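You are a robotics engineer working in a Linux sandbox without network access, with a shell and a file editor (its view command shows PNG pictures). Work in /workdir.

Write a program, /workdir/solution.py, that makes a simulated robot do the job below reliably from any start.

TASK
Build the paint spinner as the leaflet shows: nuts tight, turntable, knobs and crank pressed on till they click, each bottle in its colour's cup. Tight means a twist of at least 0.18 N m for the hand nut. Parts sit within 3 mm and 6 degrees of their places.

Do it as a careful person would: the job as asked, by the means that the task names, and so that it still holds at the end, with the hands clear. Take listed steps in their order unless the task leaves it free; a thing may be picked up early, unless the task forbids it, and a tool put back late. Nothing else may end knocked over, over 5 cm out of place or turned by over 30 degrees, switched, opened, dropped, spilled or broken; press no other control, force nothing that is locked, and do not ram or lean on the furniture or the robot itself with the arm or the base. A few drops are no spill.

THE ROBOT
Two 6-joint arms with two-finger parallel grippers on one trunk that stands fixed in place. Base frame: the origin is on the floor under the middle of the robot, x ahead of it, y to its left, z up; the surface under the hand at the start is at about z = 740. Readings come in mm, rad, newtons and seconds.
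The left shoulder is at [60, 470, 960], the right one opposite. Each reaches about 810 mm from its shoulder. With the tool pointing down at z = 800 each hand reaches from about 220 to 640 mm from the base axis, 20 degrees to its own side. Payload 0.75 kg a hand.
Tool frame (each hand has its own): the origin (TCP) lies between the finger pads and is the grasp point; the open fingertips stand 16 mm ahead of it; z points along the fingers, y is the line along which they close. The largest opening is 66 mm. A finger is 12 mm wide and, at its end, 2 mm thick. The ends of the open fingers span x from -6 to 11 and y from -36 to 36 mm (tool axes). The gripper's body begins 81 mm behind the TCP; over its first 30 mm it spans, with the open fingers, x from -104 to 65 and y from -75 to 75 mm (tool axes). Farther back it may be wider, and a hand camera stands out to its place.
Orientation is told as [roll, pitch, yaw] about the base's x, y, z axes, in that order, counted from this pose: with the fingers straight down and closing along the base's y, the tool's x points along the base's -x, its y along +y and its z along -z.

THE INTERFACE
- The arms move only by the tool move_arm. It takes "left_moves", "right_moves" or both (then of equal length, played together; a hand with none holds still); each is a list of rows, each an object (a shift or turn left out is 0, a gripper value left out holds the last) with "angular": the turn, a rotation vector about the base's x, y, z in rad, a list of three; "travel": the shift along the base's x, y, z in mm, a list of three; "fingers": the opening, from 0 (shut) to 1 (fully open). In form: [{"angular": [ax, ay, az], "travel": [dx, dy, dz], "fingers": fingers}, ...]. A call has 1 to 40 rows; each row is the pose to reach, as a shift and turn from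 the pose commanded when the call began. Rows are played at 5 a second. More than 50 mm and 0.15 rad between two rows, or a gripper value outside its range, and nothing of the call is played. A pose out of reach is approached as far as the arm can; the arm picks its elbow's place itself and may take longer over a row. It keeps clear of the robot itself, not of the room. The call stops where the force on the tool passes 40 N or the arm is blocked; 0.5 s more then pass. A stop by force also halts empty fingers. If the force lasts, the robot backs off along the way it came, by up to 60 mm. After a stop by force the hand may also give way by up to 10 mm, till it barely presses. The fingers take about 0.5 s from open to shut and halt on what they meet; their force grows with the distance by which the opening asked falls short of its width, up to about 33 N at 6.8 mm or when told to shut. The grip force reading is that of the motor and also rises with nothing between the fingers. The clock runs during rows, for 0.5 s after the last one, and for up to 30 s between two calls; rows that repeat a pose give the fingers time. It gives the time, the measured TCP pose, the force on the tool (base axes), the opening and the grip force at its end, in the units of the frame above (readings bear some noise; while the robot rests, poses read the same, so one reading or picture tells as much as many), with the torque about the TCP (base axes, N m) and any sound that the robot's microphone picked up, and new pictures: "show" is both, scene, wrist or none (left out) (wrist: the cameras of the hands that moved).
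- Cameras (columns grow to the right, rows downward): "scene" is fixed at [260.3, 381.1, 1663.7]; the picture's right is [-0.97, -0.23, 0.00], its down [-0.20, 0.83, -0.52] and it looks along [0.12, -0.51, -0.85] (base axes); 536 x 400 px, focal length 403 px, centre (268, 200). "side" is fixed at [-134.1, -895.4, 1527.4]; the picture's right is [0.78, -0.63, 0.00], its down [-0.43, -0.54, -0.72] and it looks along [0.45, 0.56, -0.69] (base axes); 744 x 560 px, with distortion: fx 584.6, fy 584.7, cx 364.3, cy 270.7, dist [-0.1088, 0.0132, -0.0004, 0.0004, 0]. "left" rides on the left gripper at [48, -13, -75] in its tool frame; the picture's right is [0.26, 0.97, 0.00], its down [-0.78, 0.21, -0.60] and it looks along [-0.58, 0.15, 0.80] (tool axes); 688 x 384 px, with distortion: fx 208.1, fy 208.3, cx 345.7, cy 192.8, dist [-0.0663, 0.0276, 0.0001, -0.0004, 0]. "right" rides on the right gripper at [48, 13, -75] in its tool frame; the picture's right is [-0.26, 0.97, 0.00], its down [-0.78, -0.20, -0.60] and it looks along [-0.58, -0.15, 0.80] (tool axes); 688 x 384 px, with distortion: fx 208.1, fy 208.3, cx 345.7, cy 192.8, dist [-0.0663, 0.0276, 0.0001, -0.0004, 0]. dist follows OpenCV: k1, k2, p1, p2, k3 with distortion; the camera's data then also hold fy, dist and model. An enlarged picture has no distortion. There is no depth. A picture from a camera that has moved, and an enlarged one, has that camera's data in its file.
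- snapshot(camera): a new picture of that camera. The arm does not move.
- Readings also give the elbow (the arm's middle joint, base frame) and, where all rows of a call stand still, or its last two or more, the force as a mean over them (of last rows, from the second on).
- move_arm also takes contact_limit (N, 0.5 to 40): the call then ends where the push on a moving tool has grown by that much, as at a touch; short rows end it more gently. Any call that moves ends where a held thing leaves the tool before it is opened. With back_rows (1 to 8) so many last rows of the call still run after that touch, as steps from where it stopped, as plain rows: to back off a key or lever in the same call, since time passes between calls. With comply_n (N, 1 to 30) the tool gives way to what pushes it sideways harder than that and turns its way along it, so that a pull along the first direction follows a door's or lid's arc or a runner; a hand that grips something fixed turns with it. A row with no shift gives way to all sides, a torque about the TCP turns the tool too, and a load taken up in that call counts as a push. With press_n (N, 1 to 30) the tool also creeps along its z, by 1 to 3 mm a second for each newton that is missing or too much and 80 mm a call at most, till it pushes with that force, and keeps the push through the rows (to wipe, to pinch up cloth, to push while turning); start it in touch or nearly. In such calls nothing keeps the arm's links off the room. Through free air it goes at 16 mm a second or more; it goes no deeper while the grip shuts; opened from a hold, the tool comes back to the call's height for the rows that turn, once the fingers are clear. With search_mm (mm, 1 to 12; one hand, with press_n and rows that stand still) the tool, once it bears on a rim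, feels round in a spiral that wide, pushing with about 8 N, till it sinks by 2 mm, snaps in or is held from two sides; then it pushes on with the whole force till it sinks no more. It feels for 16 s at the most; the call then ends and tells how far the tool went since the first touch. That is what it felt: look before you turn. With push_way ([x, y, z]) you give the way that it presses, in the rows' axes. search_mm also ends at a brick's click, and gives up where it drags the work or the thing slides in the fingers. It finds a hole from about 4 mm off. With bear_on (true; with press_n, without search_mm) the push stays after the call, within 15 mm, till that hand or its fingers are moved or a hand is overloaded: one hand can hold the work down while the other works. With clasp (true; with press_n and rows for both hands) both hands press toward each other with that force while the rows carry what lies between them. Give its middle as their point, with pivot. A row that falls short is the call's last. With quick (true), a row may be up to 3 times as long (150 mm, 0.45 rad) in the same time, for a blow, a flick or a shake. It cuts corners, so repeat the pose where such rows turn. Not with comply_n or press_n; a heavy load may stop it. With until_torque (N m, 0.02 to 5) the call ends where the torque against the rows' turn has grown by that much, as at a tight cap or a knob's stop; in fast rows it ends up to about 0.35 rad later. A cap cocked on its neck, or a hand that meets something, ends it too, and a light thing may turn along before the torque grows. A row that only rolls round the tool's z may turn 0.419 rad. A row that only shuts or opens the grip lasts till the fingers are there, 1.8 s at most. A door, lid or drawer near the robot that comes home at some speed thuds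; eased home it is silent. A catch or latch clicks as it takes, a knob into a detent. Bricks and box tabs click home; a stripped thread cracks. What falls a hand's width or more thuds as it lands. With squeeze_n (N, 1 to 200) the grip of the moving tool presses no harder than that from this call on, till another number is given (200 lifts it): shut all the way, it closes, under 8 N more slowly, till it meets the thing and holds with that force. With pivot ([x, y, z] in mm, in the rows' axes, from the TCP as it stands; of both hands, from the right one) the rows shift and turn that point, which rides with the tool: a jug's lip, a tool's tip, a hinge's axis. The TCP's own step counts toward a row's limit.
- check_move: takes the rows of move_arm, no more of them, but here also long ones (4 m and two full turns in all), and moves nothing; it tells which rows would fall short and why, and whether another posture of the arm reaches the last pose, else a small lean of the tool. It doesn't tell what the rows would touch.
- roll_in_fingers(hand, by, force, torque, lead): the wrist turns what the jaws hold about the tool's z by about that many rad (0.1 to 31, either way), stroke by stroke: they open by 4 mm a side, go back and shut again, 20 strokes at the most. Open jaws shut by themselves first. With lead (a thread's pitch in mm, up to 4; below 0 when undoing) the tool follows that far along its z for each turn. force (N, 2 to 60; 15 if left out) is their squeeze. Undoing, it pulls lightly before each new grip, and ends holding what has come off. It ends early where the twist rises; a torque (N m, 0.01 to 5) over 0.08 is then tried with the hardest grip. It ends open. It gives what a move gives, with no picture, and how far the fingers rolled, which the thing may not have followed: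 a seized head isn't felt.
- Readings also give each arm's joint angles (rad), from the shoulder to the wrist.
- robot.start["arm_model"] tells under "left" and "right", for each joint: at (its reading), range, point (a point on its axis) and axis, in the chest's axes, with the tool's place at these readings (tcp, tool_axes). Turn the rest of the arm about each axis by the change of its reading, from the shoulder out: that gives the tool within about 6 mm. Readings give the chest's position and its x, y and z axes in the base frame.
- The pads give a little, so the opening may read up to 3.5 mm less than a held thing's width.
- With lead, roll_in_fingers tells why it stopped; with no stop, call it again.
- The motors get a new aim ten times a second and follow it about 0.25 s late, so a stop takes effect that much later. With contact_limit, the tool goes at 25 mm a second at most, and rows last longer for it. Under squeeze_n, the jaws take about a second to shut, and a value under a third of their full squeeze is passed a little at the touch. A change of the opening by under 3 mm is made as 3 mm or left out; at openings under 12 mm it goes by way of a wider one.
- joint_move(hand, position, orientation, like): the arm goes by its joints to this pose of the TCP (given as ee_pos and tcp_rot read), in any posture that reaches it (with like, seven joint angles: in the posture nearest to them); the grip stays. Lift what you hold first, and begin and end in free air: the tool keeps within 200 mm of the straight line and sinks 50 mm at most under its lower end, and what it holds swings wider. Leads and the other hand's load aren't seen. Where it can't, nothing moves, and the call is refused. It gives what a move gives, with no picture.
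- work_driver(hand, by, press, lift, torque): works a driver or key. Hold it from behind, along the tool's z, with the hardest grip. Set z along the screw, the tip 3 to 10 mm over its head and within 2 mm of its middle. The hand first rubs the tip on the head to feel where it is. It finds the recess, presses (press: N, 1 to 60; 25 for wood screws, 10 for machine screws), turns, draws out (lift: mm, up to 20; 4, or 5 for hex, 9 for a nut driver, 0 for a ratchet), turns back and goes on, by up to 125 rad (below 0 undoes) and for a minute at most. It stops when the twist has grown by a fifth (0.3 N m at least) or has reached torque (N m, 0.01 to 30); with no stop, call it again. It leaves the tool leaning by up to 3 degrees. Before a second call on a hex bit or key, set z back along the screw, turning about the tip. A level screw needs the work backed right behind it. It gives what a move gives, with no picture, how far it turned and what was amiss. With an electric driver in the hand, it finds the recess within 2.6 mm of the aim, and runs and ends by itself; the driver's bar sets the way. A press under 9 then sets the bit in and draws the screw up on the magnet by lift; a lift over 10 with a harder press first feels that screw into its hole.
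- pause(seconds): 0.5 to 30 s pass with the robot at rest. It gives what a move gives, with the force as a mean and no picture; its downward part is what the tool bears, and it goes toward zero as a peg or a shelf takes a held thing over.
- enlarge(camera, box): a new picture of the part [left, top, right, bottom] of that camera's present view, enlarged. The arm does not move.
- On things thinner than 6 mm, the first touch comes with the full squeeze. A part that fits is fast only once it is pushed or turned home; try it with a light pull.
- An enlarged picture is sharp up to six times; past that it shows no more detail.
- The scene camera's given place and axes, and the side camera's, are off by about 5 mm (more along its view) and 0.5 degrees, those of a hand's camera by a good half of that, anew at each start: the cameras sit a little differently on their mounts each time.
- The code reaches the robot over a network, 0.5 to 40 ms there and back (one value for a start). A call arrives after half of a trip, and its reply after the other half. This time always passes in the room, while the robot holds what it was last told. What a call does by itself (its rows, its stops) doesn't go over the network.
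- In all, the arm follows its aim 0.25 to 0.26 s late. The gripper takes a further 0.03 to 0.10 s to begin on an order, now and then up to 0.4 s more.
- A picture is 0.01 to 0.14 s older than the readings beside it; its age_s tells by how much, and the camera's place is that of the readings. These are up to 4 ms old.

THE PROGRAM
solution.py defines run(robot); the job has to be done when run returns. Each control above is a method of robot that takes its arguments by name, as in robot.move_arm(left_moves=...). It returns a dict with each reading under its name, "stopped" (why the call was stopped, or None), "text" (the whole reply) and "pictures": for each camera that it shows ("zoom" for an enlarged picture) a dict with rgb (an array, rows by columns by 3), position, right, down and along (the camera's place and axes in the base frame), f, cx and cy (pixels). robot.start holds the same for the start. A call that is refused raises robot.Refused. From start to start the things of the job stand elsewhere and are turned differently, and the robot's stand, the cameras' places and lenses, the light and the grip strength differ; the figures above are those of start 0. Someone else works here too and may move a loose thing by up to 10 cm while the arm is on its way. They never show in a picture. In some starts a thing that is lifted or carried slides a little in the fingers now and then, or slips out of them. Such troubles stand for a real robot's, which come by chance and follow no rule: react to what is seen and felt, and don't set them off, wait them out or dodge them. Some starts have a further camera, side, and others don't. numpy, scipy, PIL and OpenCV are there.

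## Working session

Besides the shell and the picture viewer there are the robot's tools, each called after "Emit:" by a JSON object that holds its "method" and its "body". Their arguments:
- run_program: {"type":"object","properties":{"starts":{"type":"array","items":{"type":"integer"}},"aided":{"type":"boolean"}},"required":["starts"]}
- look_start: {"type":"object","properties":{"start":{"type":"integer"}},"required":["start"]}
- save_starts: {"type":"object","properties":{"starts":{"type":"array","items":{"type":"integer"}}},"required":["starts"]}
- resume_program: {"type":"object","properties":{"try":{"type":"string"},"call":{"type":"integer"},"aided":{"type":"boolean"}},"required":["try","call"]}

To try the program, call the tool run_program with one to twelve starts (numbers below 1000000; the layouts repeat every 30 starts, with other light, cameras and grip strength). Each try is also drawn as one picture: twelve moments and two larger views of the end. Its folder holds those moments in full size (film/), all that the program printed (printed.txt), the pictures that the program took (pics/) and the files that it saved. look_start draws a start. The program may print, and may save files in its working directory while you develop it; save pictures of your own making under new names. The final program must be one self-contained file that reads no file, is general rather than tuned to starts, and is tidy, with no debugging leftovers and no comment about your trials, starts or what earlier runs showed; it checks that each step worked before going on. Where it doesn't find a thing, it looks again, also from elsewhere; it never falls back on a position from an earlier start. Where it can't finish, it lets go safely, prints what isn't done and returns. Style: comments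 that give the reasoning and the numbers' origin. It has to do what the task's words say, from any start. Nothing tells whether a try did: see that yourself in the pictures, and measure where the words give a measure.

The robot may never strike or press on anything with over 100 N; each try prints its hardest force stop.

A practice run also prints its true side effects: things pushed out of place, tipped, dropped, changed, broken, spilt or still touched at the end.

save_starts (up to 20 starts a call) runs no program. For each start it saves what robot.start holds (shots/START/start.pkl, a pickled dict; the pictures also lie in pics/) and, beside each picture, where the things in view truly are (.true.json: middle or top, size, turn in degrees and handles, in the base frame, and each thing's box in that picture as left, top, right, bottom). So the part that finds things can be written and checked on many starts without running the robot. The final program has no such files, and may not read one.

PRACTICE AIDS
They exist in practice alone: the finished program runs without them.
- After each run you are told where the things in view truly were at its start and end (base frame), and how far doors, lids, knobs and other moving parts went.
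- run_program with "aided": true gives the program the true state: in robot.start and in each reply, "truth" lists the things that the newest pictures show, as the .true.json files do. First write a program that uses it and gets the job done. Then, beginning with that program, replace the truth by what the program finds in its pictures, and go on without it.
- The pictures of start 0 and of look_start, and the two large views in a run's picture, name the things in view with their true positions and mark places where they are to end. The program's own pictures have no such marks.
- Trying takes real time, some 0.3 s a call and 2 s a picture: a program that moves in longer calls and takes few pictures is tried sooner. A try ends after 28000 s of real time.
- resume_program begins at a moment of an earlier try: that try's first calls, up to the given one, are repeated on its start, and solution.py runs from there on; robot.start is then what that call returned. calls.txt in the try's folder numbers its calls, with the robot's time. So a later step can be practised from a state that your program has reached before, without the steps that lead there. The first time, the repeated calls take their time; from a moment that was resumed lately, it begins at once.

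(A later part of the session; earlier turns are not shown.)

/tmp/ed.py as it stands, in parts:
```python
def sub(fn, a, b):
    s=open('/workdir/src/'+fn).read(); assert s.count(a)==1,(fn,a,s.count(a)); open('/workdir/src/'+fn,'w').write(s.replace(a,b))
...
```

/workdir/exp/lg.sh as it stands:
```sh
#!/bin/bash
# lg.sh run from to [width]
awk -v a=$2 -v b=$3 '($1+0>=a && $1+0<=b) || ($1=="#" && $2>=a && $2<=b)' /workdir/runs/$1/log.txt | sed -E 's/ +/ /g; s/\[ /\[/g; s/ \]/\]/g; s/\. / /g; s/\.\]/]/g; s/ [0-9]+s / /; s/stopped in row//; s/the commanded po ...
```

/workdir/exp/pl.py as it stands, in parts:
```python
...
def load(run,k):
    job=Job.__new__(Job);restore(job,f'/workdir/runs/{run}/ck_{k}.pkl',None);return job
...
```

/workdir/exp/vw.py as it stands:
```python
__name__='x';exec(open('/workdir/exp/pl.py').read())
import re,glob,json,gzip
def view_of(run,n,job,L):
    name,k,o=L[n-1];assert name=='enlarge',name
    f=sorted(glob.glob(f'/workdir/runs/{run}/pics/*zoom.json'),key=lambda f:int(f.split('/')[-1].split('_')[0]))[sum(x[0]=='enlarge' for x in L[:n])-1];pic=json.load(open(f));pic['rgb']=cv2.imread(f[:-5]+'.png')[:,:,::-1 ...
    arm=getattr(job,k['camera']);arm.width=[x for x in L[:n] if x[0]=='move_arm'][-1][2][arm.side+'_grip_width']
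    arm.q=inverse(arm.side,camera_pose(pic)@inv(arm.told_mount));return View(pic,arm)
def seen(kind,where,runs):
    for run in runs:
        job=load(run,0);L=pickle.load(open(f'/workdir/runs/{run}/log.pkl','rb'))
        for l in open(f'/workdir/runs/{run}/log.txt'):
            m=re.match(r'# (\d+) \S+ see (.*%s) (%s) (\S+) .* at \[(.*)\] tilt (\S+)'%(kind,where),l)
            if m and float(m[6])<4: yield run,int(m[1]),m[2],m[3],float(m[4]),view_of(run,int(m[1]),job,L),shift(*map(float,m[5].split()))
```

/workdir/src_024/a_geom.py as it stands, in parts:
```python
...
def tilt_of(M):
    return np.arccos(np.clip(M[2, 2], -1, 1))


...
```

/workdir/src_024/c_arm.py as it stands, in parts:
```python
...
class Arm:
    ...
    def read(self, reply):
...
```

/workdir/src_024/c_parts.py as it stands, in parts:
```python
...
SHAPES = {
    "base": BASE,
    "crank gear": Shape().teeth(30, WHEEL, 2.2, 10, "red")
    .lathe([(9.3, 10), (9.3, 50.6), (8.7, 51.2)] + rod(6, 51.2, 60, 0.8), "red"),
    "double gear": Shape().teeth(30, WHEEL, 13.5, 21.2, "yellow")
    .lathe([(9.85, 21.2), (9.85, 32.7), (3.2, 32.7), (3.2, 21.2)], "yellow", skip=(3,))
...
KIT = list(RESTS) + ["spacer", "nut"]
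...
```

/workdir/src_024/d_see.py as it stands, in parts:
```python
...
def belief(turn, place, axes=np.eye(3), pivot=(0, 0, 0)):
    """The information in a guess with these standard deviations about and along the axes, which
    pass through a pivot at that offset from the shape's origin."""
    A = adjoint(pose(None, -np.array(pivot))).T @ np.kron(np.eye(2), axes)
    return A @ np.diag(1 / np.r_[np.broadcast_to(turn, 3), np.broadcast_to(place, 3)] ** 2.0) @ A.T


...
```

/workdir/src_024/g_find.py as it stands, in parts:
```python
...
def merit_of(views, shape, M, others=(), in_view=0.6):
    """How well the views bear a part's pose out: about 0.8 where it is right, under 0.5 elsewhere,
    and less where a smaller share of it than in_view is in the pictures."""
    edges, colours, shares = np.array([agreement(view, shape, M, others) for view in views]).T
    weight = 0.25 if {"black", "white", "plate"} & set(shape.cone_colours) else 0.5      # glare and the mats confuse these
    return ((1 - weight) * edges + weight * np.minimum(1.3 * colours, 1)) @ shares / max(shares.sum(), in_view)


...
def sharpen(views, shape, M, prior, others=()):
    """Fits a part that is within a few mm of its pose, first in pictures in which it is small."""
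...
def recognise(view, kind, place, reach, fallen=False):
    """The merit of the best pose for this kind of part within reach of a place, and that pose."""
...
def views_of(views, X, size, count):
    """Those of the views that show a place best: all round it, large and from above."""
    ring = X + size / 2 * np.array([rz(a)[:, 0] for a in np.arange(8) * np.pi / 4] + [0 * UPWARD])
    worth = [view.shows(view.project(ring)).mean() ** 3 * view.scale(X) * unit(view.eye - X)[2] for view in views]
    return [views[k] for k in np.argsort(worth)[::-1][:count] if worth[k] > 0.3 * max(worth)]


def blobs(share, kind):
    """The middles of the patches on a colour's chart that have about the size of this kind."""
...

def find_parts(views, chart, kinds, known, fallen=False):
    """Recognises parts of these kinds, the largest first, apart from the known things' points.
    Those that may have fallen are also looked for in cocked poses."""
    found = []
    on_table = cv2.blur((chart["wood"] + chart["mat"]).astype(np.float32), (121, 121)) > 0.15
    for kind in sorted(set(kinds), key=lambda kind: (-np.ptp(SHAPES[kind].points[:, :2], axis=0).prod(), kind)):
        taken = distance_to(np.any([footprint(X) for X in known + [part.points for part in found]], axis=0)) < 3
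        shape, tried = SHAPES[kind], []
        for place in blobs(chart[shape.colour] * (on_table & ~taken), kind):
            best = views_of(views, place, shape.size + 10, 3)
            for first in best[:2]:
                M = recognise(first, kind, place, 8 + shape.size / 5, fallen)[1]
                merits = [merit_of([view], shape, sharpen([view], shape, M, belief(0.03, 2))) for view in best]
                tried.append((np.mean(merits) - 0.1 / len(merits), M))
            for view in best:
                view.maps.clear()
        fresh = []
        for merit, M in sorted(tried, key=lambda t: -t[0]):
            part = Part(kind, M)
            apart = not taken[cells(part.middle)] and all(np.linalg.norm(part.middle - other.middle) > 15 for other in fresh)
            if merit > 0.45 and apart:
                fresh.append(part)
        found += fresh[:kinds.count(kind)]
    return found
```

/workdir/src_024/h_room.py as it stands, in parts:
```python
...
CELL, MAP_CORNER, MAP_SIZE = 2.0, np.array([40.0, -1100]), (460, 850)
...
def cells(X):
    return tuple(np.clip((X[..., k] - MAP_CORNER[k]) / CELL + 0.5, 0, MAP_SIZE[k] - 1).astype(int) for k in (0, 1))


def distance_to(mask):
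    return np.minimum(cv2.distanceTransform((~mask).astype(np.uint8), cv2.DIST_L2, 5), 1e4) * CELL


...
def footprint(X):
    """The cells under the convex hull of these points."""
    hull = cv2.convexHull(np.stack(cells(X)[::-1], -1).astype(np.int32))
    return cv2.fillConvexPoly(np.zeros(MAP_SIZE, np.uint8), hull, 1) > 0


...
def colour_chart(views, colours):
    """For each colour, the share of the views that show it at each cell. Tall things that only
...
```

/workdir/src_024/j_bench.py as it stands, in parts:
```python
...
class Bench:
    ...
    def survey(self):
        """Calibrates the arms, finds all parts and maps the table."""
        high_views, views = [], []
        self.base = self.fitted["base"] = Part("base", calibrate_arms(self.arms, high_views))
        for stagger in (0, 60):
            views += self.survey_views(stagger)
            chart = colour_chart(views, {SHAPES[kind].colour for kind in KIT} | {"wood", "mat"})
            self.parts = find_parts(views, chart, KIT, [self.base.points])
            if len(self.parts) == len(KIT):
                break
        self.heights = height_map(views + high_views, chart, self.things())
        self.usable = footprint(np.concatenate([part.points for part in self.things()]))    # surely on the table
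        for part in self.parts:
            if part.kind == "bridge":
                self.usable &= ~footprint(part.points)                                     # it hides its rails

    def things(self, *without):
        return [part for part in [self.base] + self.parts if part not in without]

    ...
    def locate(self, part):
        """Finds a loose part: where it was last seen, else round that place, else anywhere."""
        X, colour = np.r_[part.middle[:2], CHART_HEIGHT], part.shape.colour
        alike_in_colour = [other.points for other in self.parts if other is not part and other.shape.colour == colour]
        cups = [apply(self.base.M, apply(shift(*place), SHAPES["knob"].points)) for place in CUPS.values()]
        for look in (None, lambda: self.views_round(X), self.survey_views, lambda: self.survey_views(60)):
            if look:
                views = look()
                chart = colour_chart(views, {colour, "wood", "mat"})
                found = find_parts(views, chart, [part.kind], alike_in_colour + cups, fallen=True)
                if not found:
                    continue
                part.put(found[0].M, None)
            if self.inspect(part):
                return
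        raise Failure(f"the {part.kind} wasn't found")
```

View /workdir/runs/024_start263/film.png

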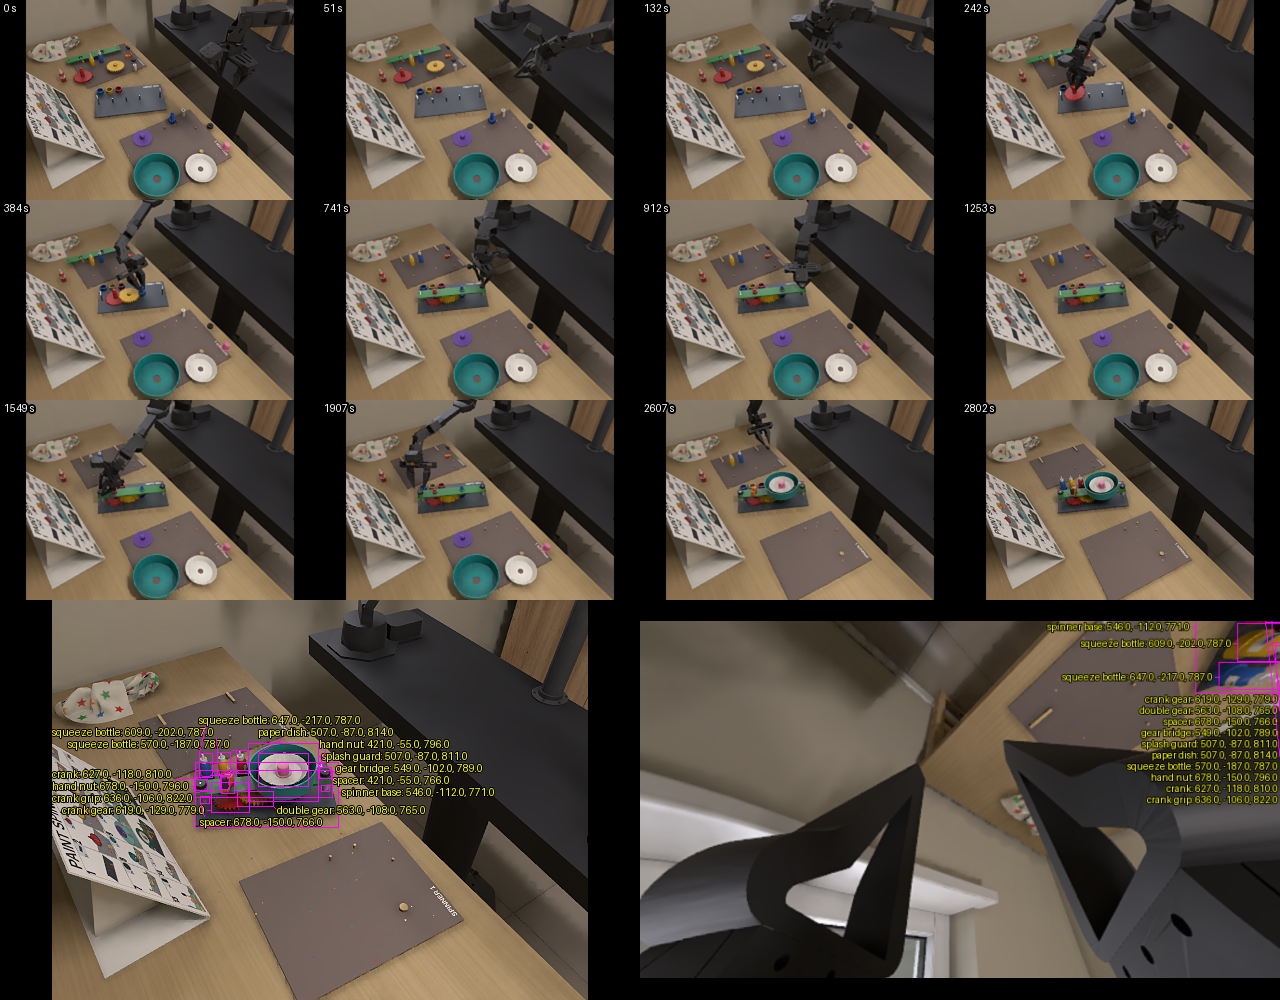

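```bash
cd /workdir && awk '/^#/ && $2>=583 && $2<=860' runs/024_start263/log.txt | grep -v "see base" | cut -c1-150 | head -60; echo; exp/lg.sh 024_start153 852 872 170 30
```

```text
# 586 973s CHECKPOINT 7
# 589 980s see nut inspect 0.31 d [0. 0. 0.] [0. 0. 0.] at [ 904.26 -212.31  749.02] tilt 39.13
# 589 980s mishap is out of reach
# 595 1001s see nut inspect 0.53 d [ 0.73  4.39 -3.94] [-24.73  10.55   5.  ] at [ 935.83 -203.07  760.13] tilt 32.17
# 595 1001s mishap is out of reach
# 601 1023s see nut inspect 0.51 d [-12.8    8.45 -18.48] [ 0.2  -2.19 -0.12] at [ 936.03 -205.26  760.01] tilt 31.89
# 601 1023s mishap is out of reach
# 607 1043s see nut inspect 0.55 d [-3.79 -0.08 -4.  ] [2.64 0.87 0.91] at [ 938.67 -204.39  760.92] tilt 29.88
# 607 1043s mishap is out of reach
# 613 1062s see nut inspect 0.50 d [-14.65  -5.05   8.5 ] [-45.49   0.93  19.71] at [ 893.18 -203.46  780.63] tilt 21.68
# 613 1062s mishap is out of reach
# 619 1082s see nut inspect 0.56 d [ -9.04   0.09 -21.52] [-18.76  -0.45   7.36] at [ 874.42 -203.91  787.99] tilt 22.85
# 619 1082s mishap is out of reach
# 625 1100s see nut inspect 0.61 d [-4.39 13.86 -4.77] [-44.59 -22.8   22.04] at [ 829.83 -226.71  810.03] tilt 37.15
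# 625 1100s mishap is out of reach
# 631 1118s see nut inspect 0.42 d [0. 0. 0.] [0. 0. 0.] at [ 906.78 -194.31  749.22] tilt 37.13
# 702 1215s see nut inspect 0.30 d [0. 0. 0.] [0. 0. 0.] at [ 913.41 -225.51  749.11] tilt 35.87
# 762 1296s see nut inspect 0.92 d [-4.85  8.32  0.58] [ 0.61  0.18 -6.81] at [344.56 199.96 739.14] tilt 1.45
# 762 1296s plan nut 4.92 left 0.05 0.00 [ 0.88 -0.47 18.  ] [378. 112. 746.]
# 765 1301s see nut grasp 0.88 d [-0.04  0.    0.23] [-0.35 -0.12 -1.21] at [343.76 200.05 738.26] tilt 0.07
# 774 1312s see nut check_load 0.86 d [-0.05 -0.15  0.05] [ 1.16 -1.2  -1.15] at [344.75 198.5  765.94] tilt 0.17
# 787 1330s see nut inspect 0.98 d [-1.17 -1.04  1.03] [2.19 1.68 1.37] at [380.95 112.97 744.15] tilt 1.85
# 787 1330s plan nut 2.23 right 0.05 40.00 [-4.62 -4.08 19.4 ] None
# 792 1348s see nut grasp 0.81 d [ 0.08 -0.17 -0.2 ] [-2.22 -0.81  2.16] at [378.31 112.62 746.9 ] tilt 0.21
# 801 1358s see nut check_load 0.73 d [ 0.02 -0.14 -7.46] [0.08 1.74 0.25] at [378.39 113.44 772.86] tilt 0.49
# 806 1364s see nut check_load 0.77 d [ 0.03 -0.06  0.03] [ 0.06  0.05 -0.04] at [ 591.8  -153.51  861.66] tilt 0.18
# 809 1368s see nut check_load 0.75 d [  0.14  -0.1  -11.25] [ 0.15  0.2  -0.24] at [ 680.38 -151.11  822.7 ] tilt 0.44
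# 815 1376s over [ 1.68  1.15 22.2 ] [ 0.19 -0.29  0.19]
# 817 1379s sunk 14.37 [2.38 0.66]
# 818 1395s searched 13.37
# 819 1395s see nut check_load 0.71 d [ 0.09  0.08 -3.8 ] [ 0.71  0.45 -0.12] at [ 688.75 -148.62  801.79] tilt 1.09
# 819 1395s insert: won't go on
# 820 1397s mishap won't go on
# 822 1399s see nut check_load 0.70 d [ 0.25 -0.13 -7.47] [-2.62 -1.42  1.48] at [ 683.72 -150.77  832.73] tilt 0.74
# 839 1436s see nut inspect 0.98 d [-1.21 -0.52  1.67] [ 3.36  5.64 -3.65] at [382.81 106.82 744.23] tilt 1.34
# 839 1436s plan nut 4.26 right 0.05 40.00 [ 4.68 -4.01 19.4 ] None
# 844 1453s see nut grasp 0.70 d [-0.03 -0.01 -0.09] [-2.59  4.99 -1.73] at [379.94 111.99 742.7 ] tilt 0.08
# 854 1465s see nut check_load 0.71 d [ 0.26  0.01 -7.47] [ 1.43 -3.72  3.49] at [380.07 108.32 769.61] tilt 0.08
# 859 1472s see nut check_load 0.83 d [-0.01 -2.22  6.6 ] [ 1.08 -0.05 -0.33] at [580.06 -94.04 859.18] tilt 2.00

852 r ease<grip_nut r1 [1.3 -1.1 11.7] p[670.5 -205.2 816.3] F[5 1 -1] M[0 0.1 0.01] w37.2 g0 
853 r fingers<grip_nut r1 [0 0 0] p[669.3 -204.5 815.5] F[2 1 1] M[-0.09 0.17 -0.01] w25.5 g8 
# 853 gripped [0.92 1.24 4.09] 25.50
854 r run_down<tighten r13 [-6.4 9.6 -10.1] p[666.8 -200.5 815.5] F[-6 -4 1] M[0.12 -0.06 0.06] w25.5 g8 {'until_torque': 0.12} 
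# 854 stroke 36.30 0.08 25.50 [0.44 -1.88 -0.01] [-5.8 -4.3 0.7]
855 r fingers<tighten r1 [0 0 0] p[666.9 -200.4 815.4] F[3 2 1] M[-0.03 0.01 -0.05] w37.5 g0 
856 r tighten<<lambda> r6 [2.6 2.1 55] p[665.1 -198.1 840] F[-0 -1 -2] M[0.03 -0.11 0.06] w37.5 g0 
857 r swing_to<tighten r19 [1.4 -13.9 -33.1] p[669.8 -206.5 839] F[-6 -1 0] M[-0.05 0.04 -0.02] w37.5 g0 
# 858 see base tighten 0.93 d [-0.1 -0.09 0.29] [-0.52 -0.75 0.64]
859 r approach<grip_nut r5 [-2.1 -1 -13.8] p[668.4 -208.2 826.7] F[3 1 1] M[0 0.12 0.04] w37.5 g0 
860 r approach<grip_nut r1 [3.9 6.2 45.2] p[668.2 -205.1 839.4] F[-0 -0 -3] M[-0.02 -0.06 -0.05] w37.5 g0 
861 r approach<grip_nut r5 [-5.7 -2.8 -45.2] p[666.9 -205.3 827.4] F[2 0 2] M[-0.01 0.11 0.03] w37.5 g0 
862 r grip_nut<tighten r6 [2 -2.3 -14.8] p[667.3 -206.1 812] F[-4 -1 1] M[-0.04 0.11 0.1] w37.5 g0 
863 r ease<grip_nut r1 [3.1 2.2 16.7] p[667.9 -205.3 814.5] F[-5 -1 -0] M[0.02 -0.11 -0.02] w37.5 g0 
864 r fingers<grip_nut r1 [0 0 0] p[669.3 -206.2 813.5] F[3 0 1] M[0.02 0.06 0.02] w25.1 g4  1 (right hand): the force on the tool passed its limit at 42 N (the readings 
# 864 mishap  1 (right hand): the force on the tool passed its limit at 42 N (the readings are from after the stop); 
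865 r fingers<tighten r1 [0 0 0] p[669.3 -206.2 813.5] F[-0 -0 1] M[0.02 0.07 0.04] w36.9 g0 
866 r tighten<<lambda> r6 [3.1 0.9 48.6] p[668.7 -206.4 835.4] F[-0 -0 -2] M[0.05 -0.09 -0.02] w36.9 g0 
867 r swing_to<tighten r4 [-3.2 1.5 -2] p[667.2 -204.1 838.8] F[10 4 -1] M[0.03 0.14 0.06] w36.9 g0 
# 868 see base tighten 0.89 d [0.18 0.06 -0.6] [0.89 0.86 -0.6]
869 r approach<grip_nut r5 [-2.1 -4.3 -39.5] p[668.1 -206.1 828.5] F[1 0 1] M[-0.07 0.09 0.03] w36.9 g0 
870 r grip_nut<tighten r6 [0.6 -0.3 -17.1] p[668.8 -206.5 808.6] F[2 1 3] M[-0.12 0.01 0.02] w36.8 g0 
871 r ease<grip_nut r1 [3.2 2.3 16.8] p[668.7 -206.4 808.8] F[-1 -1 1] M[0.01 -0.17 -0.02] w37.0 g0 
872 r fingers<grip_nut r1 [0 0 0] p[669.8 -203.8 817.4] F[-0 0 2] M[0.13 -0.1 -0.05] w24.9 g8 
# 872 gripped [1.14 2.45 6] 24.90
```

```bash
cd /workdir && grep "found nut" runs/024_start263/log.txt; cat > exp/d20.py <<'E'
exec(open('/workdir/exp/vw.py').read())
import inspect
def survey(run,job,L,a=0,b=None):
    b=b or int([l for l in open(f'/workdir/runs/{run}/log.txt') if ' found ' in l][0].split()[1])
    ns=[int(l.split()[0]) for l in open(f'/workdir/runs/{run}/log.txt') if '<survey_views' in l and a<int(l.split()[0])<=b]
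    return [view_of(run,n+1,job,L) for n in ns if L[n][0]=='enlarge']
def cands(views,kind,known,fallen=False):
    shape=SHAPES[kind];chart=colour_chart(views,{shape.colour,'wood','mat'})
    on_table = cv2.blur((chart["wood"] + chart["mat"]).astype(np.float32), (121, 121)) > 0.15
    taken = distance_to(np.any([footprint(X) for X in known], axis=0)) < 3
    for place in blobs(chart[shape.colour] * (on_table & ~taken), kind):
        best = views_of(views, place, shape.size + 10, 3)
        for first in best[:2]:
            M = recognise(first, kind, place, 8 + shape.size / 5, fallen)[1]
            merits = [merit_of([view], shape, sharpen([view], shape, M, belief(0.03, 2))) for view in best]
            print(place,M[:3,3],round(np.degrees(tilt_of(M))),np.array(merits),round(np.mean(merits) - 0.1 / len(merits),2))
    return chart
if len(sys.argv)>1:
    run=sys.argv[1];job=load(run,0);L=pickle.load(open(f'/workdir/runs/{run}/log.pkl','rb'));views=survey(run,job,L)
    chart=cands(views,'nut',[p.points for p in job.things() if p.kind not in('nut','grip','spacer')])
    X=np.array([340,202,747.]);ims=[]
    for v in views_of(views,X,40,3)+views_of(views,np.array([904,-212,749.]),40,3):
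        ims.append(cv2.resize(v.raw[:,:,::-1].copy(),(516,288)))
    while len(ims)<6: ims.append(0*ims[0])
    c=(np.dstack([chart['black'],chart['mat'],chart['wood']])*255).astype(np.uint8)[::-1,::-1];c=cv2.resize(c,(1548,int(1548*c.shape[0]/c.shape[1])))
    cv2.imwrite('/workdir/v/a.jpg',np.vstack([np.hstack(ims[:3]),np.hstack(ims[3:]),c]))
E
rm -f v/a.jpg; python3 exp/d20.py 024_start263 | head -30
```

```text
# 100 152s found nut [ 432.1  -363.02  750.29] 3.93
# 100 152s found nut [ 908.92 -211.74  754.8 ] 39.13
[ 916.74 -221.81  752.  ] [ 904.26 -212.31  749.02] 39 [0.79] 0.69
[ 433. -365.  752.] [ 431.12 -363.44  746.1 ] 3 [0.95 0.87 0.92] 0.88
[ 433. -365.  752.] [ 432.25 -362.54  742.86] 4 [0.96 0.87 0.91] 0.88
[ 411. -495.  752.] [ 410.33 -492.41  743.78] 6 [0.37 0.27 0.34] 0.29
[ 411. -495.  752.] [ 420.13 -487.13  746.44] 40 [0.37 0.36 0.26] 0.3
[344. 200. 752.] [343.14 198.94 739.62] 5 [0.62 0.71 0.71] 0.65
[344. 200. 752.] [344.78 200.02 745.13] 11 [0.58 0.83 0.65] 0.66
[ 852. -254.  752.] [ 840.29 -254.39  745.84] 9 [0.46 0.25 0.32] 0.31
[ 852. -254.  752.] [ 845.8  -267.56  749.39] 32 [0.29 0.46 0.04] 0.23
[221.51 108.41 752.  ] [223.5  123.51 746.41] 1 [0.28 0.12 0.11] 0.13
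[221.51 108.41 752.  ] [227.42 120.38 748.74] 35 [0.09 0.3  0.13] 0.14
[203.  91. 752.] [194.1   92.41 748.44] 40 [0.37 0.11 0.07] 0.15
[203.  91. 752.] [206.35  92.15 744.37] 4 [0.14 0.19 0.08] 0.1
[ 833. -116.  752.] [ 817.39 -112.28  748.57] 40 [0.48 0.45 0.22] 0.35
[ 833. -116.  752.] [ 846.76 -110.55  748.86] 43 [0.3  0.7  0.48] 0.46
```

View /workdir/v/a.jpg

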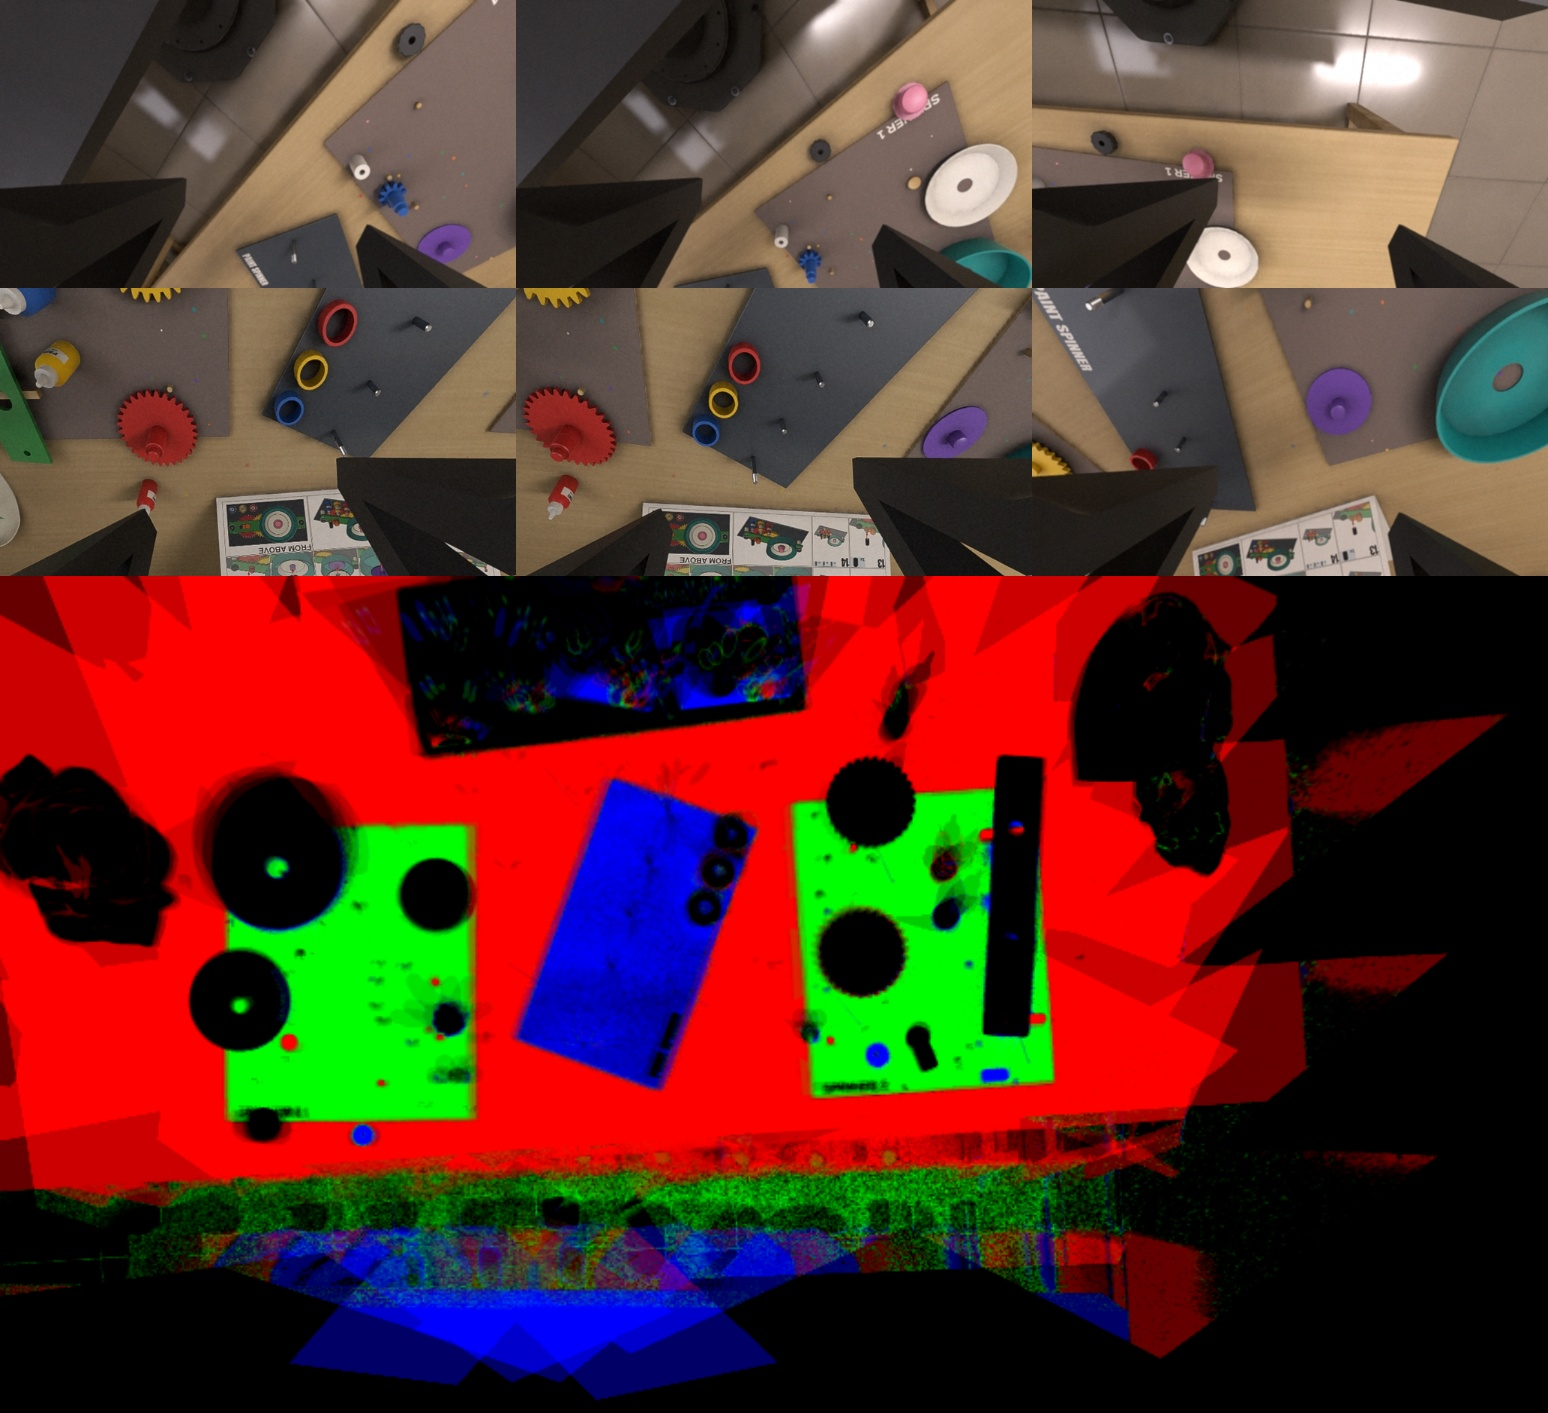

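```bash
cd /workdir && for r in 017 018 019 020 024; do echo $r $(ls -d runs/${r}_*/pics 2>/dev/null | wc -l); done; df -h /workdir | tail -1; cat > exp/d21.py <<'E'
import sys;runs=sys.argv[1:];sys.argv=sys.argv[:1]
exec(open('/workdir/exp/d20.py').read())
for d in sum([sorted(glob.glob(f'/workdir/runs/{r}_*')) for r in runs],[]):
    run=d.split('/')[-1]
    try:
        job=load(run,0);L=pickle.load(open(d+'/log.pkl','rb'));views=survey(run,job,L)
    except Exception as e: print(run,repr(e)[:50]);continue
    chart=colour_chart(views,{'black','white','wood','mat'})
    ground=np.maximum(chart['wood']+chart['mat'],footprint(job.base.points)).astype(np.float32)
    B=lambda k:cv2.blur(ground,(int(SHAPES[k].size/CELL)+30,)*2)
    v=sorted((round(float(B(p.kind)[cells(p.middle)]),2),p.kind) for p in job.parts)
    on_table = cv2.blur((chart["wood"] + chart["mat"]).astype(np.float32), (121, 121)) > 0.15
    taken = distance_to(np.any([footprint(p.points) for p in job.things()], axis=0)) < 12
    f=sorted([(round(float(B(k)[cells(X)]),2),k,int(X[0]),int(X[1])) for k in ('nut','spacer') for X in blobs(chart[SHAPES[k].colour]*(on_table&~taken),k)])[::-1]
    print(run,v[:3],'|',len(f),f[:3],flush=True)
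E
(timeout 550 python3 exp/d21.py 024 018 > /tmp/a1.txt 2>&1 &  timeout 550 python3 exp/d21.py 020 017 > /tmp/a2.txt 2>&1; wait); cat /tmp/a1.txt /tmp/a2.txt | tr -d "'()," | cut -c1-150
```

```text
017 12
018 12
019 12
020 12
024 12
/dev/vda        252G   12G   70G  14% /
024_start102 [0.44 guard 0.64 dish 0.65 crank gear] | 14 [0.81 spacer 257 -515 0.8 spacer 261 -478 0.78 spacer 348 141]
024_start103 [0.5 guard 0.55 dish 0.64 crank gear] | 13 [0.89 spacer 343 -330 0.69 spacer 255 266 0.61 spacer 217 155]
024_start105 [0.46 guard 0.59 blue bottle 0.63 crank gear] | 13 [0.88 spacer 273 -560 0.75 spacer 310 59 0.56 spacer 482 -952]
024_start130 [0.48 guard 0.55 dish 0.64 crank gear] | 20 [0.9 spacer 326 -351 0.73 spacer 261 -490 0.72 spacer 261 -549]
024_start153 [0.45 guard 0.63 dish 0.64 crank gear] | 11 [0.95 spacer 407 -440 0.93 spacer 403 -402 0.78 spacer 362 182]
024_start164 [0.48 guard 0.6 dish 0.65 crank gear] | 17 [0.82 spacer 274 -369 0.77 spacer 272 -400 0.64 spacer 954 81]
024_start216 [0.49 guard 0.64 dish 0.65 crank gear] | 20 [0.89 spacer 405 -401 0.75 spacer 273 218 0.54 spacer 213 -67]
024_start263 [0.03 nut 0.47 guard 0.64 crank gear] | 17 [0.89 nut 344 200 0.88 spacer 398 -333 0.84 spacer 405 342]
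024_start91 [0.42 guard 0.59 grip 0.6 dish] | 14 [0.72 spacer 250 74 0.72 spacer 242 -466 0.72 spacer 239 33]
024_start94 [0.48 guard 0.64 crank gear 0.65 dish] | 17 [0.89 spacer 294 -395 0.75 spacer 233 -18 0.69 spacer 235 79]
024_start95 [0.46 guard 0.63 blue bottle 0.63 double gear] | 19 [0.91 spacer 297 -476 0.61 spacer 240 -253 0.58 spacer 482 -872]
024_start98 [0.45 guard 0.59 blue bottle 0.64 crank gear] | 16 [0.9 spacer 286 -539 0.89 spacer 399 57 0.8 spacer 337 74]
018_start54 [0.46 guard 0.61 dish 0.64 crank gear] | 16 [0.9 spacer 301 -522 0.77 spacer 243 -534 0.64 spacer 855 -573]
018_start55 [0.45 guard 0.63 dish 0.64 crank gear] | 13 [0.76 spacer 306 181 0.72 spacer 254 -559 0.68 spacer 260 -632]
018_start56 [0.49 guard 0.59 blue bottle 0.59 dish] | 16 [0.89 spacer 345 -465 0.75 spacer 287 -576 0.75 spacer 271 -368]
018_start57 [0.51 guard 0.52 dish 0.62 crank gear] | 14 [0.87 spacer 298 -318 0.61 nut 189 129 0.59 spacer 190 57]
018_start59 [0.49 guard 0.63 dish 0.65 crank gear] | 16 [0.85 spacer 321 -330 0.69 spacer 249 294 0.61 spacer 929 209]
018_start62 [0.51 guard 0.62 dish 0.66 crank gear] | 16 [0.9 spacer 335 -412 0.78 spacer 273 -460 0.74 spacer 272 -417]
018_start66 [0.49 guard 0.63 dish 0.64 crank gear] | 16 [0.89 spacer 413 -438 0.88 spacer 405 -400 0.78 spacer 264 -38]
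018_start69 [0.45 guard 0.63 dish 0.65 blue bottle] | 8 [0.85 spacer 272 -426 0.75 spacer 336 164 0.72 spacer 281 183]
018_start70 [0.48 guard 0.57 dish 0.64 crank gear] | 18 [0.87 spacer 326 -410 0.72 spacer 261 -484 0.7 spacer 255 -522]
018_start80 [0.5 guard 0.59 blue bottle 0.6 dish] | 18 [0.94 spacer 393 -342 0.79 spacer 265 261 0.63 spacer 276 -367]
018_start81 [0.49 guard 0.63 dish 0.64 bridge] | 17 [0.87 spacer 327 -374 0.73 spacer 259 271 0.7 spacer 204 40]
018_start83 [0.46 guard 0.61 blue bottle 0.64 crank gear] | 16 [0.88 spacer 399 -332 0.82 spacer 855 -405 0.5 spacer 207 -25]
020_start104 [0.49 guard 0.6 dish 0.65 crank gear] | 16 [0.84 spacer 274 -369 0.8 spacer 273 -400 0.69 spacer 255 151]
020_start108 [0.49 guard 0.64 crank gear 0.65 blue bottle] | 15 [0.91 spacer 380 -390 0.78 spacer 309 239 0.69 spacer 263 26]
020_start109 [0.44 dish 0.52 guard 0.65 crank gear] | 15 [0.88 spacer 358 -334 0.71 spacer 272 -363 0.6 nut 214 121]
020_start111 [0.5 guard 0.63 dish 0.64 bridge] | 15 [0.88 spacer 328 -373 0.74 spacer 258 272 0.7 spacer 205 26]
020_start112 [0.45 dish 0.51 guard 0.61 turntable] | 15 [0.92 spacer 356 -324 0.76 spacer 269 -219 0.57 spacer 641 -646]
020_start156 [0.5 guard 0.64 yellow bottle 0.65 crank gear] | 16 [0.89 spacer 404 -401 0.81 spacer 273 -71 0.76 spacer 273 218]
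020_start173 [0.47 guard 0.64 blue bottle 0.64 crank gear] | 16 [0.87 spacer 399 -331 0.79 spacer 853 -403 0.55 spacer 656 -676]
020_start203 [0.47 guard 0.65 crank gear 0.65 dish] | 16 [0.88 spacer 398 -332 0.83 spacer 370 277 0.79 spacer 848 -404]
020_start60 [0.44 guard 0.56 dish 0.64 blue bottle] | 10 [0.62 spacer 227 -485 0.58 nut 214 -130 0.54 spacer 405 -881]
020_start93 [0.41 guard 0.62 yellow bottle 0.63 double gear] | 15 [0.73 spacer 363 189 0.57 spacer 675 -740 0.5 spacer 374 -761]
020_start97 [0.48 guard 0.62 dish 0.63 crank gear] | 20 [0.89 spacer 318 -416 0.77 spacer 275 204 0.61 spacer 225 -93]
020_start99 [0.44 guard 0.62 dish 0.64 blue bottle] | 11 [0.86 spacer 272 -426 0.74 spacer 335 164 0.58 spacer 463 -817]
017_start31 [0.46 guard 0.58 grip 0.63 crank gear] | 15 [0.71 spacer 243 -466 0.7 spacer 336 181 0.69 nut 227 -132]
017_start34 [0.48 guard 0.64 crank gear 0.64 dish] | 18 [0.88 spacer 293 -396 0.68 spacer 236 -7 0.65 spacer 943 158]
017_start35 [0.44 guard 0.61 blue bottle 0.62 double gear] | 15 [0.92 spacer 297 -476 0.6 spacer 487 -867 0.55 spacer 205 27]
017_start38 [0.44 guard 0.59 blue bottle 0.64 crank gear] | 16 [0.9 spacer 286 -538 0.83 spacer 406 -858 0.73 spacer 330 87]
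017_start40 [0.49 guard 0.57 dish 0.64 crank gear] | 21 [0.9 spacer 326 -350 0.75 spacer 261 -491 0.74 spacer 261 -547]
017_start42 [0.45 guard 0.64 dish 0.65 crank gear] | 18 [0.83 spacer 257 -515 0.82 spacer 261 -478 0.79 spacer 348 139]
017_start43 [0.51 guard 0.63 dish 0.64 crank gear] | 18 [0.93 spacer 955 575 0.9 spacer 344 -330 0.86 spacer 803 -468]
017_start45 [0.42 guard 0.58 blue bottle 0.61 yellow bottle] | 13 [0.89 spacer 273 -560 0.69 spacer 309 59 0.55 spacer 480 -953]
017_start46 [0.47 guard 0.64 dish 0.66 crank gear] | 14 [0.88 spacer 302 -526 0.82 spacer 324 57 0.81 spacer 247 -544]
017_start47 [0.44 guard 0.62 dish 0.64 double gear] | 15 [0.82 spacer 624 430 0.79 spacer 647 418 0.71 spacer 315 122]
017_start49 [0.04 nut 0.47 dish 0.51 guard] | 17 [0.93 nut 366 360 0.88 spacer 825 -296 0.88 spacer 358 -334]
017_start52 [0.48 dish 0.51 guard 0.62 turntable] | 15 [0.66 spacer 275 -361 0.63 spacer 902 -270 0.62 spacer 224 71]
```

```bash
cd /workdir && cat > /tmp/e.py <<'E'
exec(open('/workdir/exp/ed.py').read())
sub('g_find.py','def find_parts(views, chart, kinds, known, fallen=False):','def find_parts(views, chart, kinds, base, known, fallen=False):')
sub('g_find.py','''    on_table = cv2.blur((chart["wood"] + chart["mat"]).astype(np.float32), (121, 121)) > 0.15
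''','''    ground = np.maximum(chart["wood"] + chart["mat"], footprint(base.points)).astype(np.float32)
    ground_round = lambda size: cv2.blur(ground, (int(size / CELL),) * 2)
''')
sub('g_find.py','''        shape, tried = SHAPES[kind], []
        for place in blobs(chart[shape.colour] * (on_table & ~taken), kind):
''','''        shape, tried = SHAPES[kind], []
        for place in blobs(chart[shape.colour] * (~taken & (ground_round(240) > 0.15)), kind):
            if ground_round(shape.size + 60)[cells(place)] < 0.25:      # a drawing on the leaflet
                continue
''')
sub('j_bench.py','find_parts(views, chart, KIT, [self.base.points])','find_parts(views, chart, KIT, self.base, [self.base.points])')
sub('j_bench.py','[part.kind], alike_in_colour','[part.kind], self.base, alike_in_colour')
E
python3 /tmp/e.py; awk '/^#/ && (($2>=340 && $2<=375)||($2>=570 && $2<=690)||($2>=1140 && $2<=1200))' runs/024_start103/log.txt | grep -v "see base" | cut -c1-140 | sed 's/  */ /g' | head -70
```

```text
# 344 564s see nut check_load 0.92 d [-0.09 -0.15 0.01] [-0.09 -0.55 0.13] at [411.56 350.2 774.52] tilt 0.18
# 350 575s see nut check_load 0.58 d [ 4. -5.14 -0.34] [ 0.29 0.22 -1.5 ] at [444.06 39.84 815.42] tilt 6.03
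# 353 578s see nut check_load 0.66 d [-0.03 0.01 -0.03] [0. 0.02 0.13] at [465.71 53.03 819.83] tilt 0.32
# 355 581s over [ 0.38 0.41 18.93] [-0.02 -0.24 -0.01]
# 357 584s sunk 14.45 [ 1.61 -0.82]
# 358 590s searched 8.85
# 359 590s see nut check_load 0.91 d [-12.7 21.46 0.95] [-2.51 -1.58 3.47] at [464.67 50.7 800.54] tilt 24.59
# 359 590s insert: has tipped in the fingers
# 360 592s mishap has tipped in the fingers
# 362 594s see nut check_load 0.87 d [ -5.4 -3.35 -13.85] [0.13 0.15 0.06] at [464.51 51.09 833.8 ] tilt 24.60
# 370 610s see nut check_load 0.91 d [-0.04 0.01 -0.26] [ 0.02 -0.02 -0.07] at [448.97 23.64 818.35] tilt 0.38
# 372 612s see nut check_load 0.97 d [-0.04 0.01 -0.27] [-0.03 0.04 -0.18] at [462.25 52.56 813.78] tilt 0.52
# 373 614s over [-0.23 -0.51 19.58] [-0.29 -0.13 0.15]
# 375 617s sunk 7.07 [-0.11 -0.27]
# 572 974s see nut check_load 0.67 d [-0.04 -0.08 0.02] [ 0.33 0.03 -1.14] at [ 517.46 -217.66 817.03] tilt 0.10
# 577 980s over [-1.56 0.8 18.56] [ 0.08 -0.1 0.04]
# 579 983s sunk 12.85 [2.21 0.38]
# 580 987s searched 5.62
# 581 987s see nut check_load 0.63 d [-0.72 11.49 4.12] [-1.75 -0.09 2.21] at [ 515.51 -217.81 795.12] tilt 11.78
# 581 987s insert: has tipped in the fingers
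# 582 989s mishap has tipped in the fingers
# 584 991s see nut check_load 0.68 d [-0.06 -0.12 0.07] [-0.31 -0.23 0.22] at [ 517.37 -217.15 833.11] tilt 11.39
# 592 1004s see nut check_load 0.64 d [-0.61 -0.86 0.93] [ 0.31 0.08 -0.3 ] at [ 534.45 -208.13 832.73] tilt 0.96
# 595 1007s see nut check_load 0.74 d [ 0.2 -0.04 0.07] [-0.01 0. 0.08] at [ 519.55 -216.34 819.74] tilt 1.34
# 601 1015s over [ 0.88 -1.83 18.9 ] [-0.25 0.19 0.02]
# 603 1018s sunk 12.80 [ 3.22 -0.15]
# 604 1031s searched 8.23
# 605 1031s see nut check_load 0.49 d [-14.01 50.29 13.37] [-6.2 -4.71 2.3 ] at [ 520.09 -219.26 798.54] tilt 50.62
# 605 1031s insert: has tipped in the fingers
# 606 1033s mishap has tipped in the fingers
# 608 1035s see nut check_load 0.68 d [ -4.3 -24.17 -4.09] [3.83 2.87 0.59] at [ 523.45 -217.11 833.95] tilt 31.48
# 626 1076s see nut inspect 0.97 d [-1.71 -0.35 -7.96] [-1.7 -2.54 -6.99] at [281.67 128.94 746.61] tilt 1.20
# 626 1076s plan nut 1.43 right 0.06 30.00 [-3.52 -2.38 19.86] None
# 631 1093s see nut grasp 0.07 d [0. 0. 0.] [0. 0. 0.] at [281.56 129.17 746.63] tilt 0.06
# 631 1093s mishap isn't where it was
# 641 1115s see nut inspect 0.11 d [0. 0. 0.] [0. 0. 0.] at [281.56 129.17 746.63] tilt 0.06
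# 654 1135s see nut inspect 0.94 d [-1.37 -0.9 0.06] [-0.16 0.65 3.37] at [367.32 139.9 746.61] tilt 1.43
# 654 1135s plan nut 2.08 right 0.07 30.00 [-2.47 -3.46 19.86] None
# 659 1152s see nut grasp 0.86 d [ 0.14 -0.09 0.25] [-1.61 -2.02 0.57] at [365.36 138.19 747.58] tilt 0.16
# 665 1160s see nut check_load 0.71 d [-1.4 1.57 0.5 ] [-1.26 0.02 2.12] at [365.44 140.91 779.61] tilt 1.18
# 672 1172s see nut check_load 0.51 d [-2.77 -4.24 0.77] [ 4.4 -3.33 -2.53] at [ 523.15 -130.34 833.22] tilt 4.55
# 675 1175s see nut check_load 0.77 d [-0. 0.08 -0.02] [ 0.02 -0.09 -0.07] at [ 518.62 -217.85 817.69] tilt 0.79
# 676 1177s over [-0.56 0.04 17.07] [-0.03 -0.22 0.17]
# 678 1180s sunk 6.02 [0.27 0.01]
# 681 1183s seen on seat 0.67 [-0.63 0.19 -0.14] [-0.14 -0.27 -1.81] [0.67]
# 681 1183s strokes right 0.00 [ 0. 0. 20.5] 10.42 5.82
# 686 1192s see nut tighten 0.86 d [0.03 0.04 0.02] [ 0.93 -0.69 0.06] at [ 517.74 -217.59 795. ] tilt 0.08
# 1153 1937s see red bottle inspect 0.84 d [ 0.3 -0.04 -2.7 ] [-14.29 2.91 -8.31] at [ 589.69 -281.53 757.09] tilt 89.71
# 1153 1937s plan red bottle 2.67 right 89.99 50.00 [-8.3 0.16 39.66] None
# 1156 1943s see red bottle grasp 0.90 d [ 0.16 -0.01 -0.01] [ 0.54 0.58 -0.52] at [ 590.17 -280.95 756.75] tilt 90.15
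# 1163 1957s mishap wasn't between the fingers
# 1171 1974s see red bottle inspect 0.91 d [-0.52 0.02 -0.39] [ 1.03 0.03 -0.84] at [ 591.2 -280.92 755.9 ] tilt 89.63
# 1171 1974s plan red bottle 3.01 right 90.00 50.00 [-7.02 0.14 41.19] None
# 1174 1981s see red bottle grasp 0.94 d [-0.03 0. 0.1 ] [-0.06 1.06 0.53] at [ 590.99 -279.85 756.77] tilt 89.96
# 1178 1991s mishap wasn't between the fingers
# 1186 2012s see red bottle inspect 0.91 d [-0.03 0. -1.43] [ 2.67 -1.23 -0.52] at [ 593.66 -281.08 756.25] tilt 89.94
# 1186 2012s plan red bottle 5.66 right 90.01 40.00 [-9.57 2.76 44.31] None
# 1189 2020s see red bottle grasp 0.89 d [ 0.2 -0.01 0.21] [-0.39 0.36 0.33] at [ 593.17 -280.73 756.8 ] tilt 90.20
# 1197 2035s see red bottle check_load 0.82 d [ 0.64 -1.13 8.36] [-4.58 -0.19 0.24] at [ 586.94 -280.56 782.72] tilt 90.24
```

```bash
cd /workdir && exp/lg.sh 024_start103 1157 1163 150 10; exp/lg.sh 024_start103 1175 1178 150 10; exp/lg.sh 024_start103 1190 1196 150 10; for d in runs/01[89]_* runs/020_* runs/024_*; do awk '/CHECKPOINT/{c=$NF} (c==6||c==7) && /^# .* (over) /{if(s)print s; s="o"} (c==6||c==7) && /^# .* (sunk|searched) /{s=s" "substr($4,1,2)int($5)} (c==6||c==7) && /insert:|left the tool/&&/^#/{s=s" "$6} END{print s}' $d/log.txt; done | awk '{k=($2~/su(1[1-9]|2)/&&length($2)>3)?"miss":"direct"; if(k=="miss"){k=k" "($NF~/^se/?"ok":$NF)}; n[k]++} END{for(k in n)print k,n[k]}'
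```

```text
1157 r approach<grasp r1 [5.8 2.8 -1] p[589.1 -320.8 797.4] F[-4 -1 1] M[0 0.08 0.07] w35.9 g0 
1158 r approach<grasp r5 [-0.2 0 -10.7] p[590.5 -320.6 786.1] F[-5 -0 2] M[0.02 0.08 0.07] w35.9 g0 
1159 r approach<grasp r1 [2.9 0 33.5] p[591.4 -320.2 799.8] F[5 -1 -2] M[-0.05 -0.02 -0.04] w35.9 g0 
1160 r approach<grasp r6 [-6.6 -1.3 -35.4] p[587.1 -320.7 786.1] F[-2 -0 2] M[0.07 0.07 0.06] w35.9 g0 
1161 r grasp<take r7 [4.6 0.1 -18.9] p[590.1 -319.7 765.3] F[-4 -0 2] M[0.04 0.1 0.1] w35.9 g0 
1162 r fingers<grasp r1 [0 0 0] p[592.3 -319.9 764.7] F[1 -1 3] M[0.09 0.06 0.12] w28.1 g9 
1163 r fingers<grasp r1 [0 0 0] p[592.2 -319.9 764.7] F[-1 -0 2] M[0 -0.07 -0.02] w36.3 g0 
# 1163 mishap wasn't between the fingers
1175 r approach<grasp r5 [0.5 4.2 -11.4] p[588.5 -321.2 784.5] F[-0 -0 1] M[0.04 0.06 0.12] w35.9 g0 
1176 r grasp<take r7 [5.5 -0.1 -17.1] p[592 -319.9 765.1] F[-4 -1 1] M[0.01 0.06 0.01] w35.9 g0 
1177 r fingers<grasp r1 [0 0 0] p[593.3 -319.4 765.5] F[-4 -0 2] M[0 -0.09 -0.11] w28.3 g9 
1178 r fingers<grasp r1 [0 0 0] p[593.1 -319.4 764.7] F[-5 -0 2] M[-0.07 -0.08 -0.06] w35.3 g0 
# 1178 mishap wasn't between the fingers
1190 r approach<grasp r5 [-6.9 -0.2 -15.4] p[597.1 -326 786.1] F[-1 0 1] M[-0.04 -0.02 -0.01] w35.9 g0 
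1191 r approach<grasp r1 [11.3 -0 38.1] p[602.9 -326.5 798.8] F[3 -0 -3] M[-0.02 -0.03 -0.04] w35.9 g0 
1192 r approach<grasp r6 [-11.6 3 -38.3] p[597.9 -323.7 785.3] F[2 -1 1] M[0.02 0.01 0.01] w35.9 g0 
1193 r grasp<take r6 [-3.9 -4 -19.9] p[594.3 -325.6 767.5] F[1 -0 2] M[0.02 0.09 0.11] w35.9 g0 
1194 r fingers<grasp r1 [0 0 0] p[594 -328.4 766.1] F[1 -2 6] M[0.09 0.11 0.12] w24.5 g9 
1195 r take<fetch r5 [3.3 0.2 27.9] p[590.1 -327.8 770.6] F[7 -0 -3] M[-0.03 -0.06 -0.03] w24.3 g8 
1196 r take<fetch r3 [-1.3 0.2 22.1] p[592.1 -327.8 792.5] F[7 0 -4] M[-0.05 -0.09 -0.1] w24.3 g8 
miss slid 1
miss go 13
miss in 2
miss ok 24
direct 66
miss tipped 5
```

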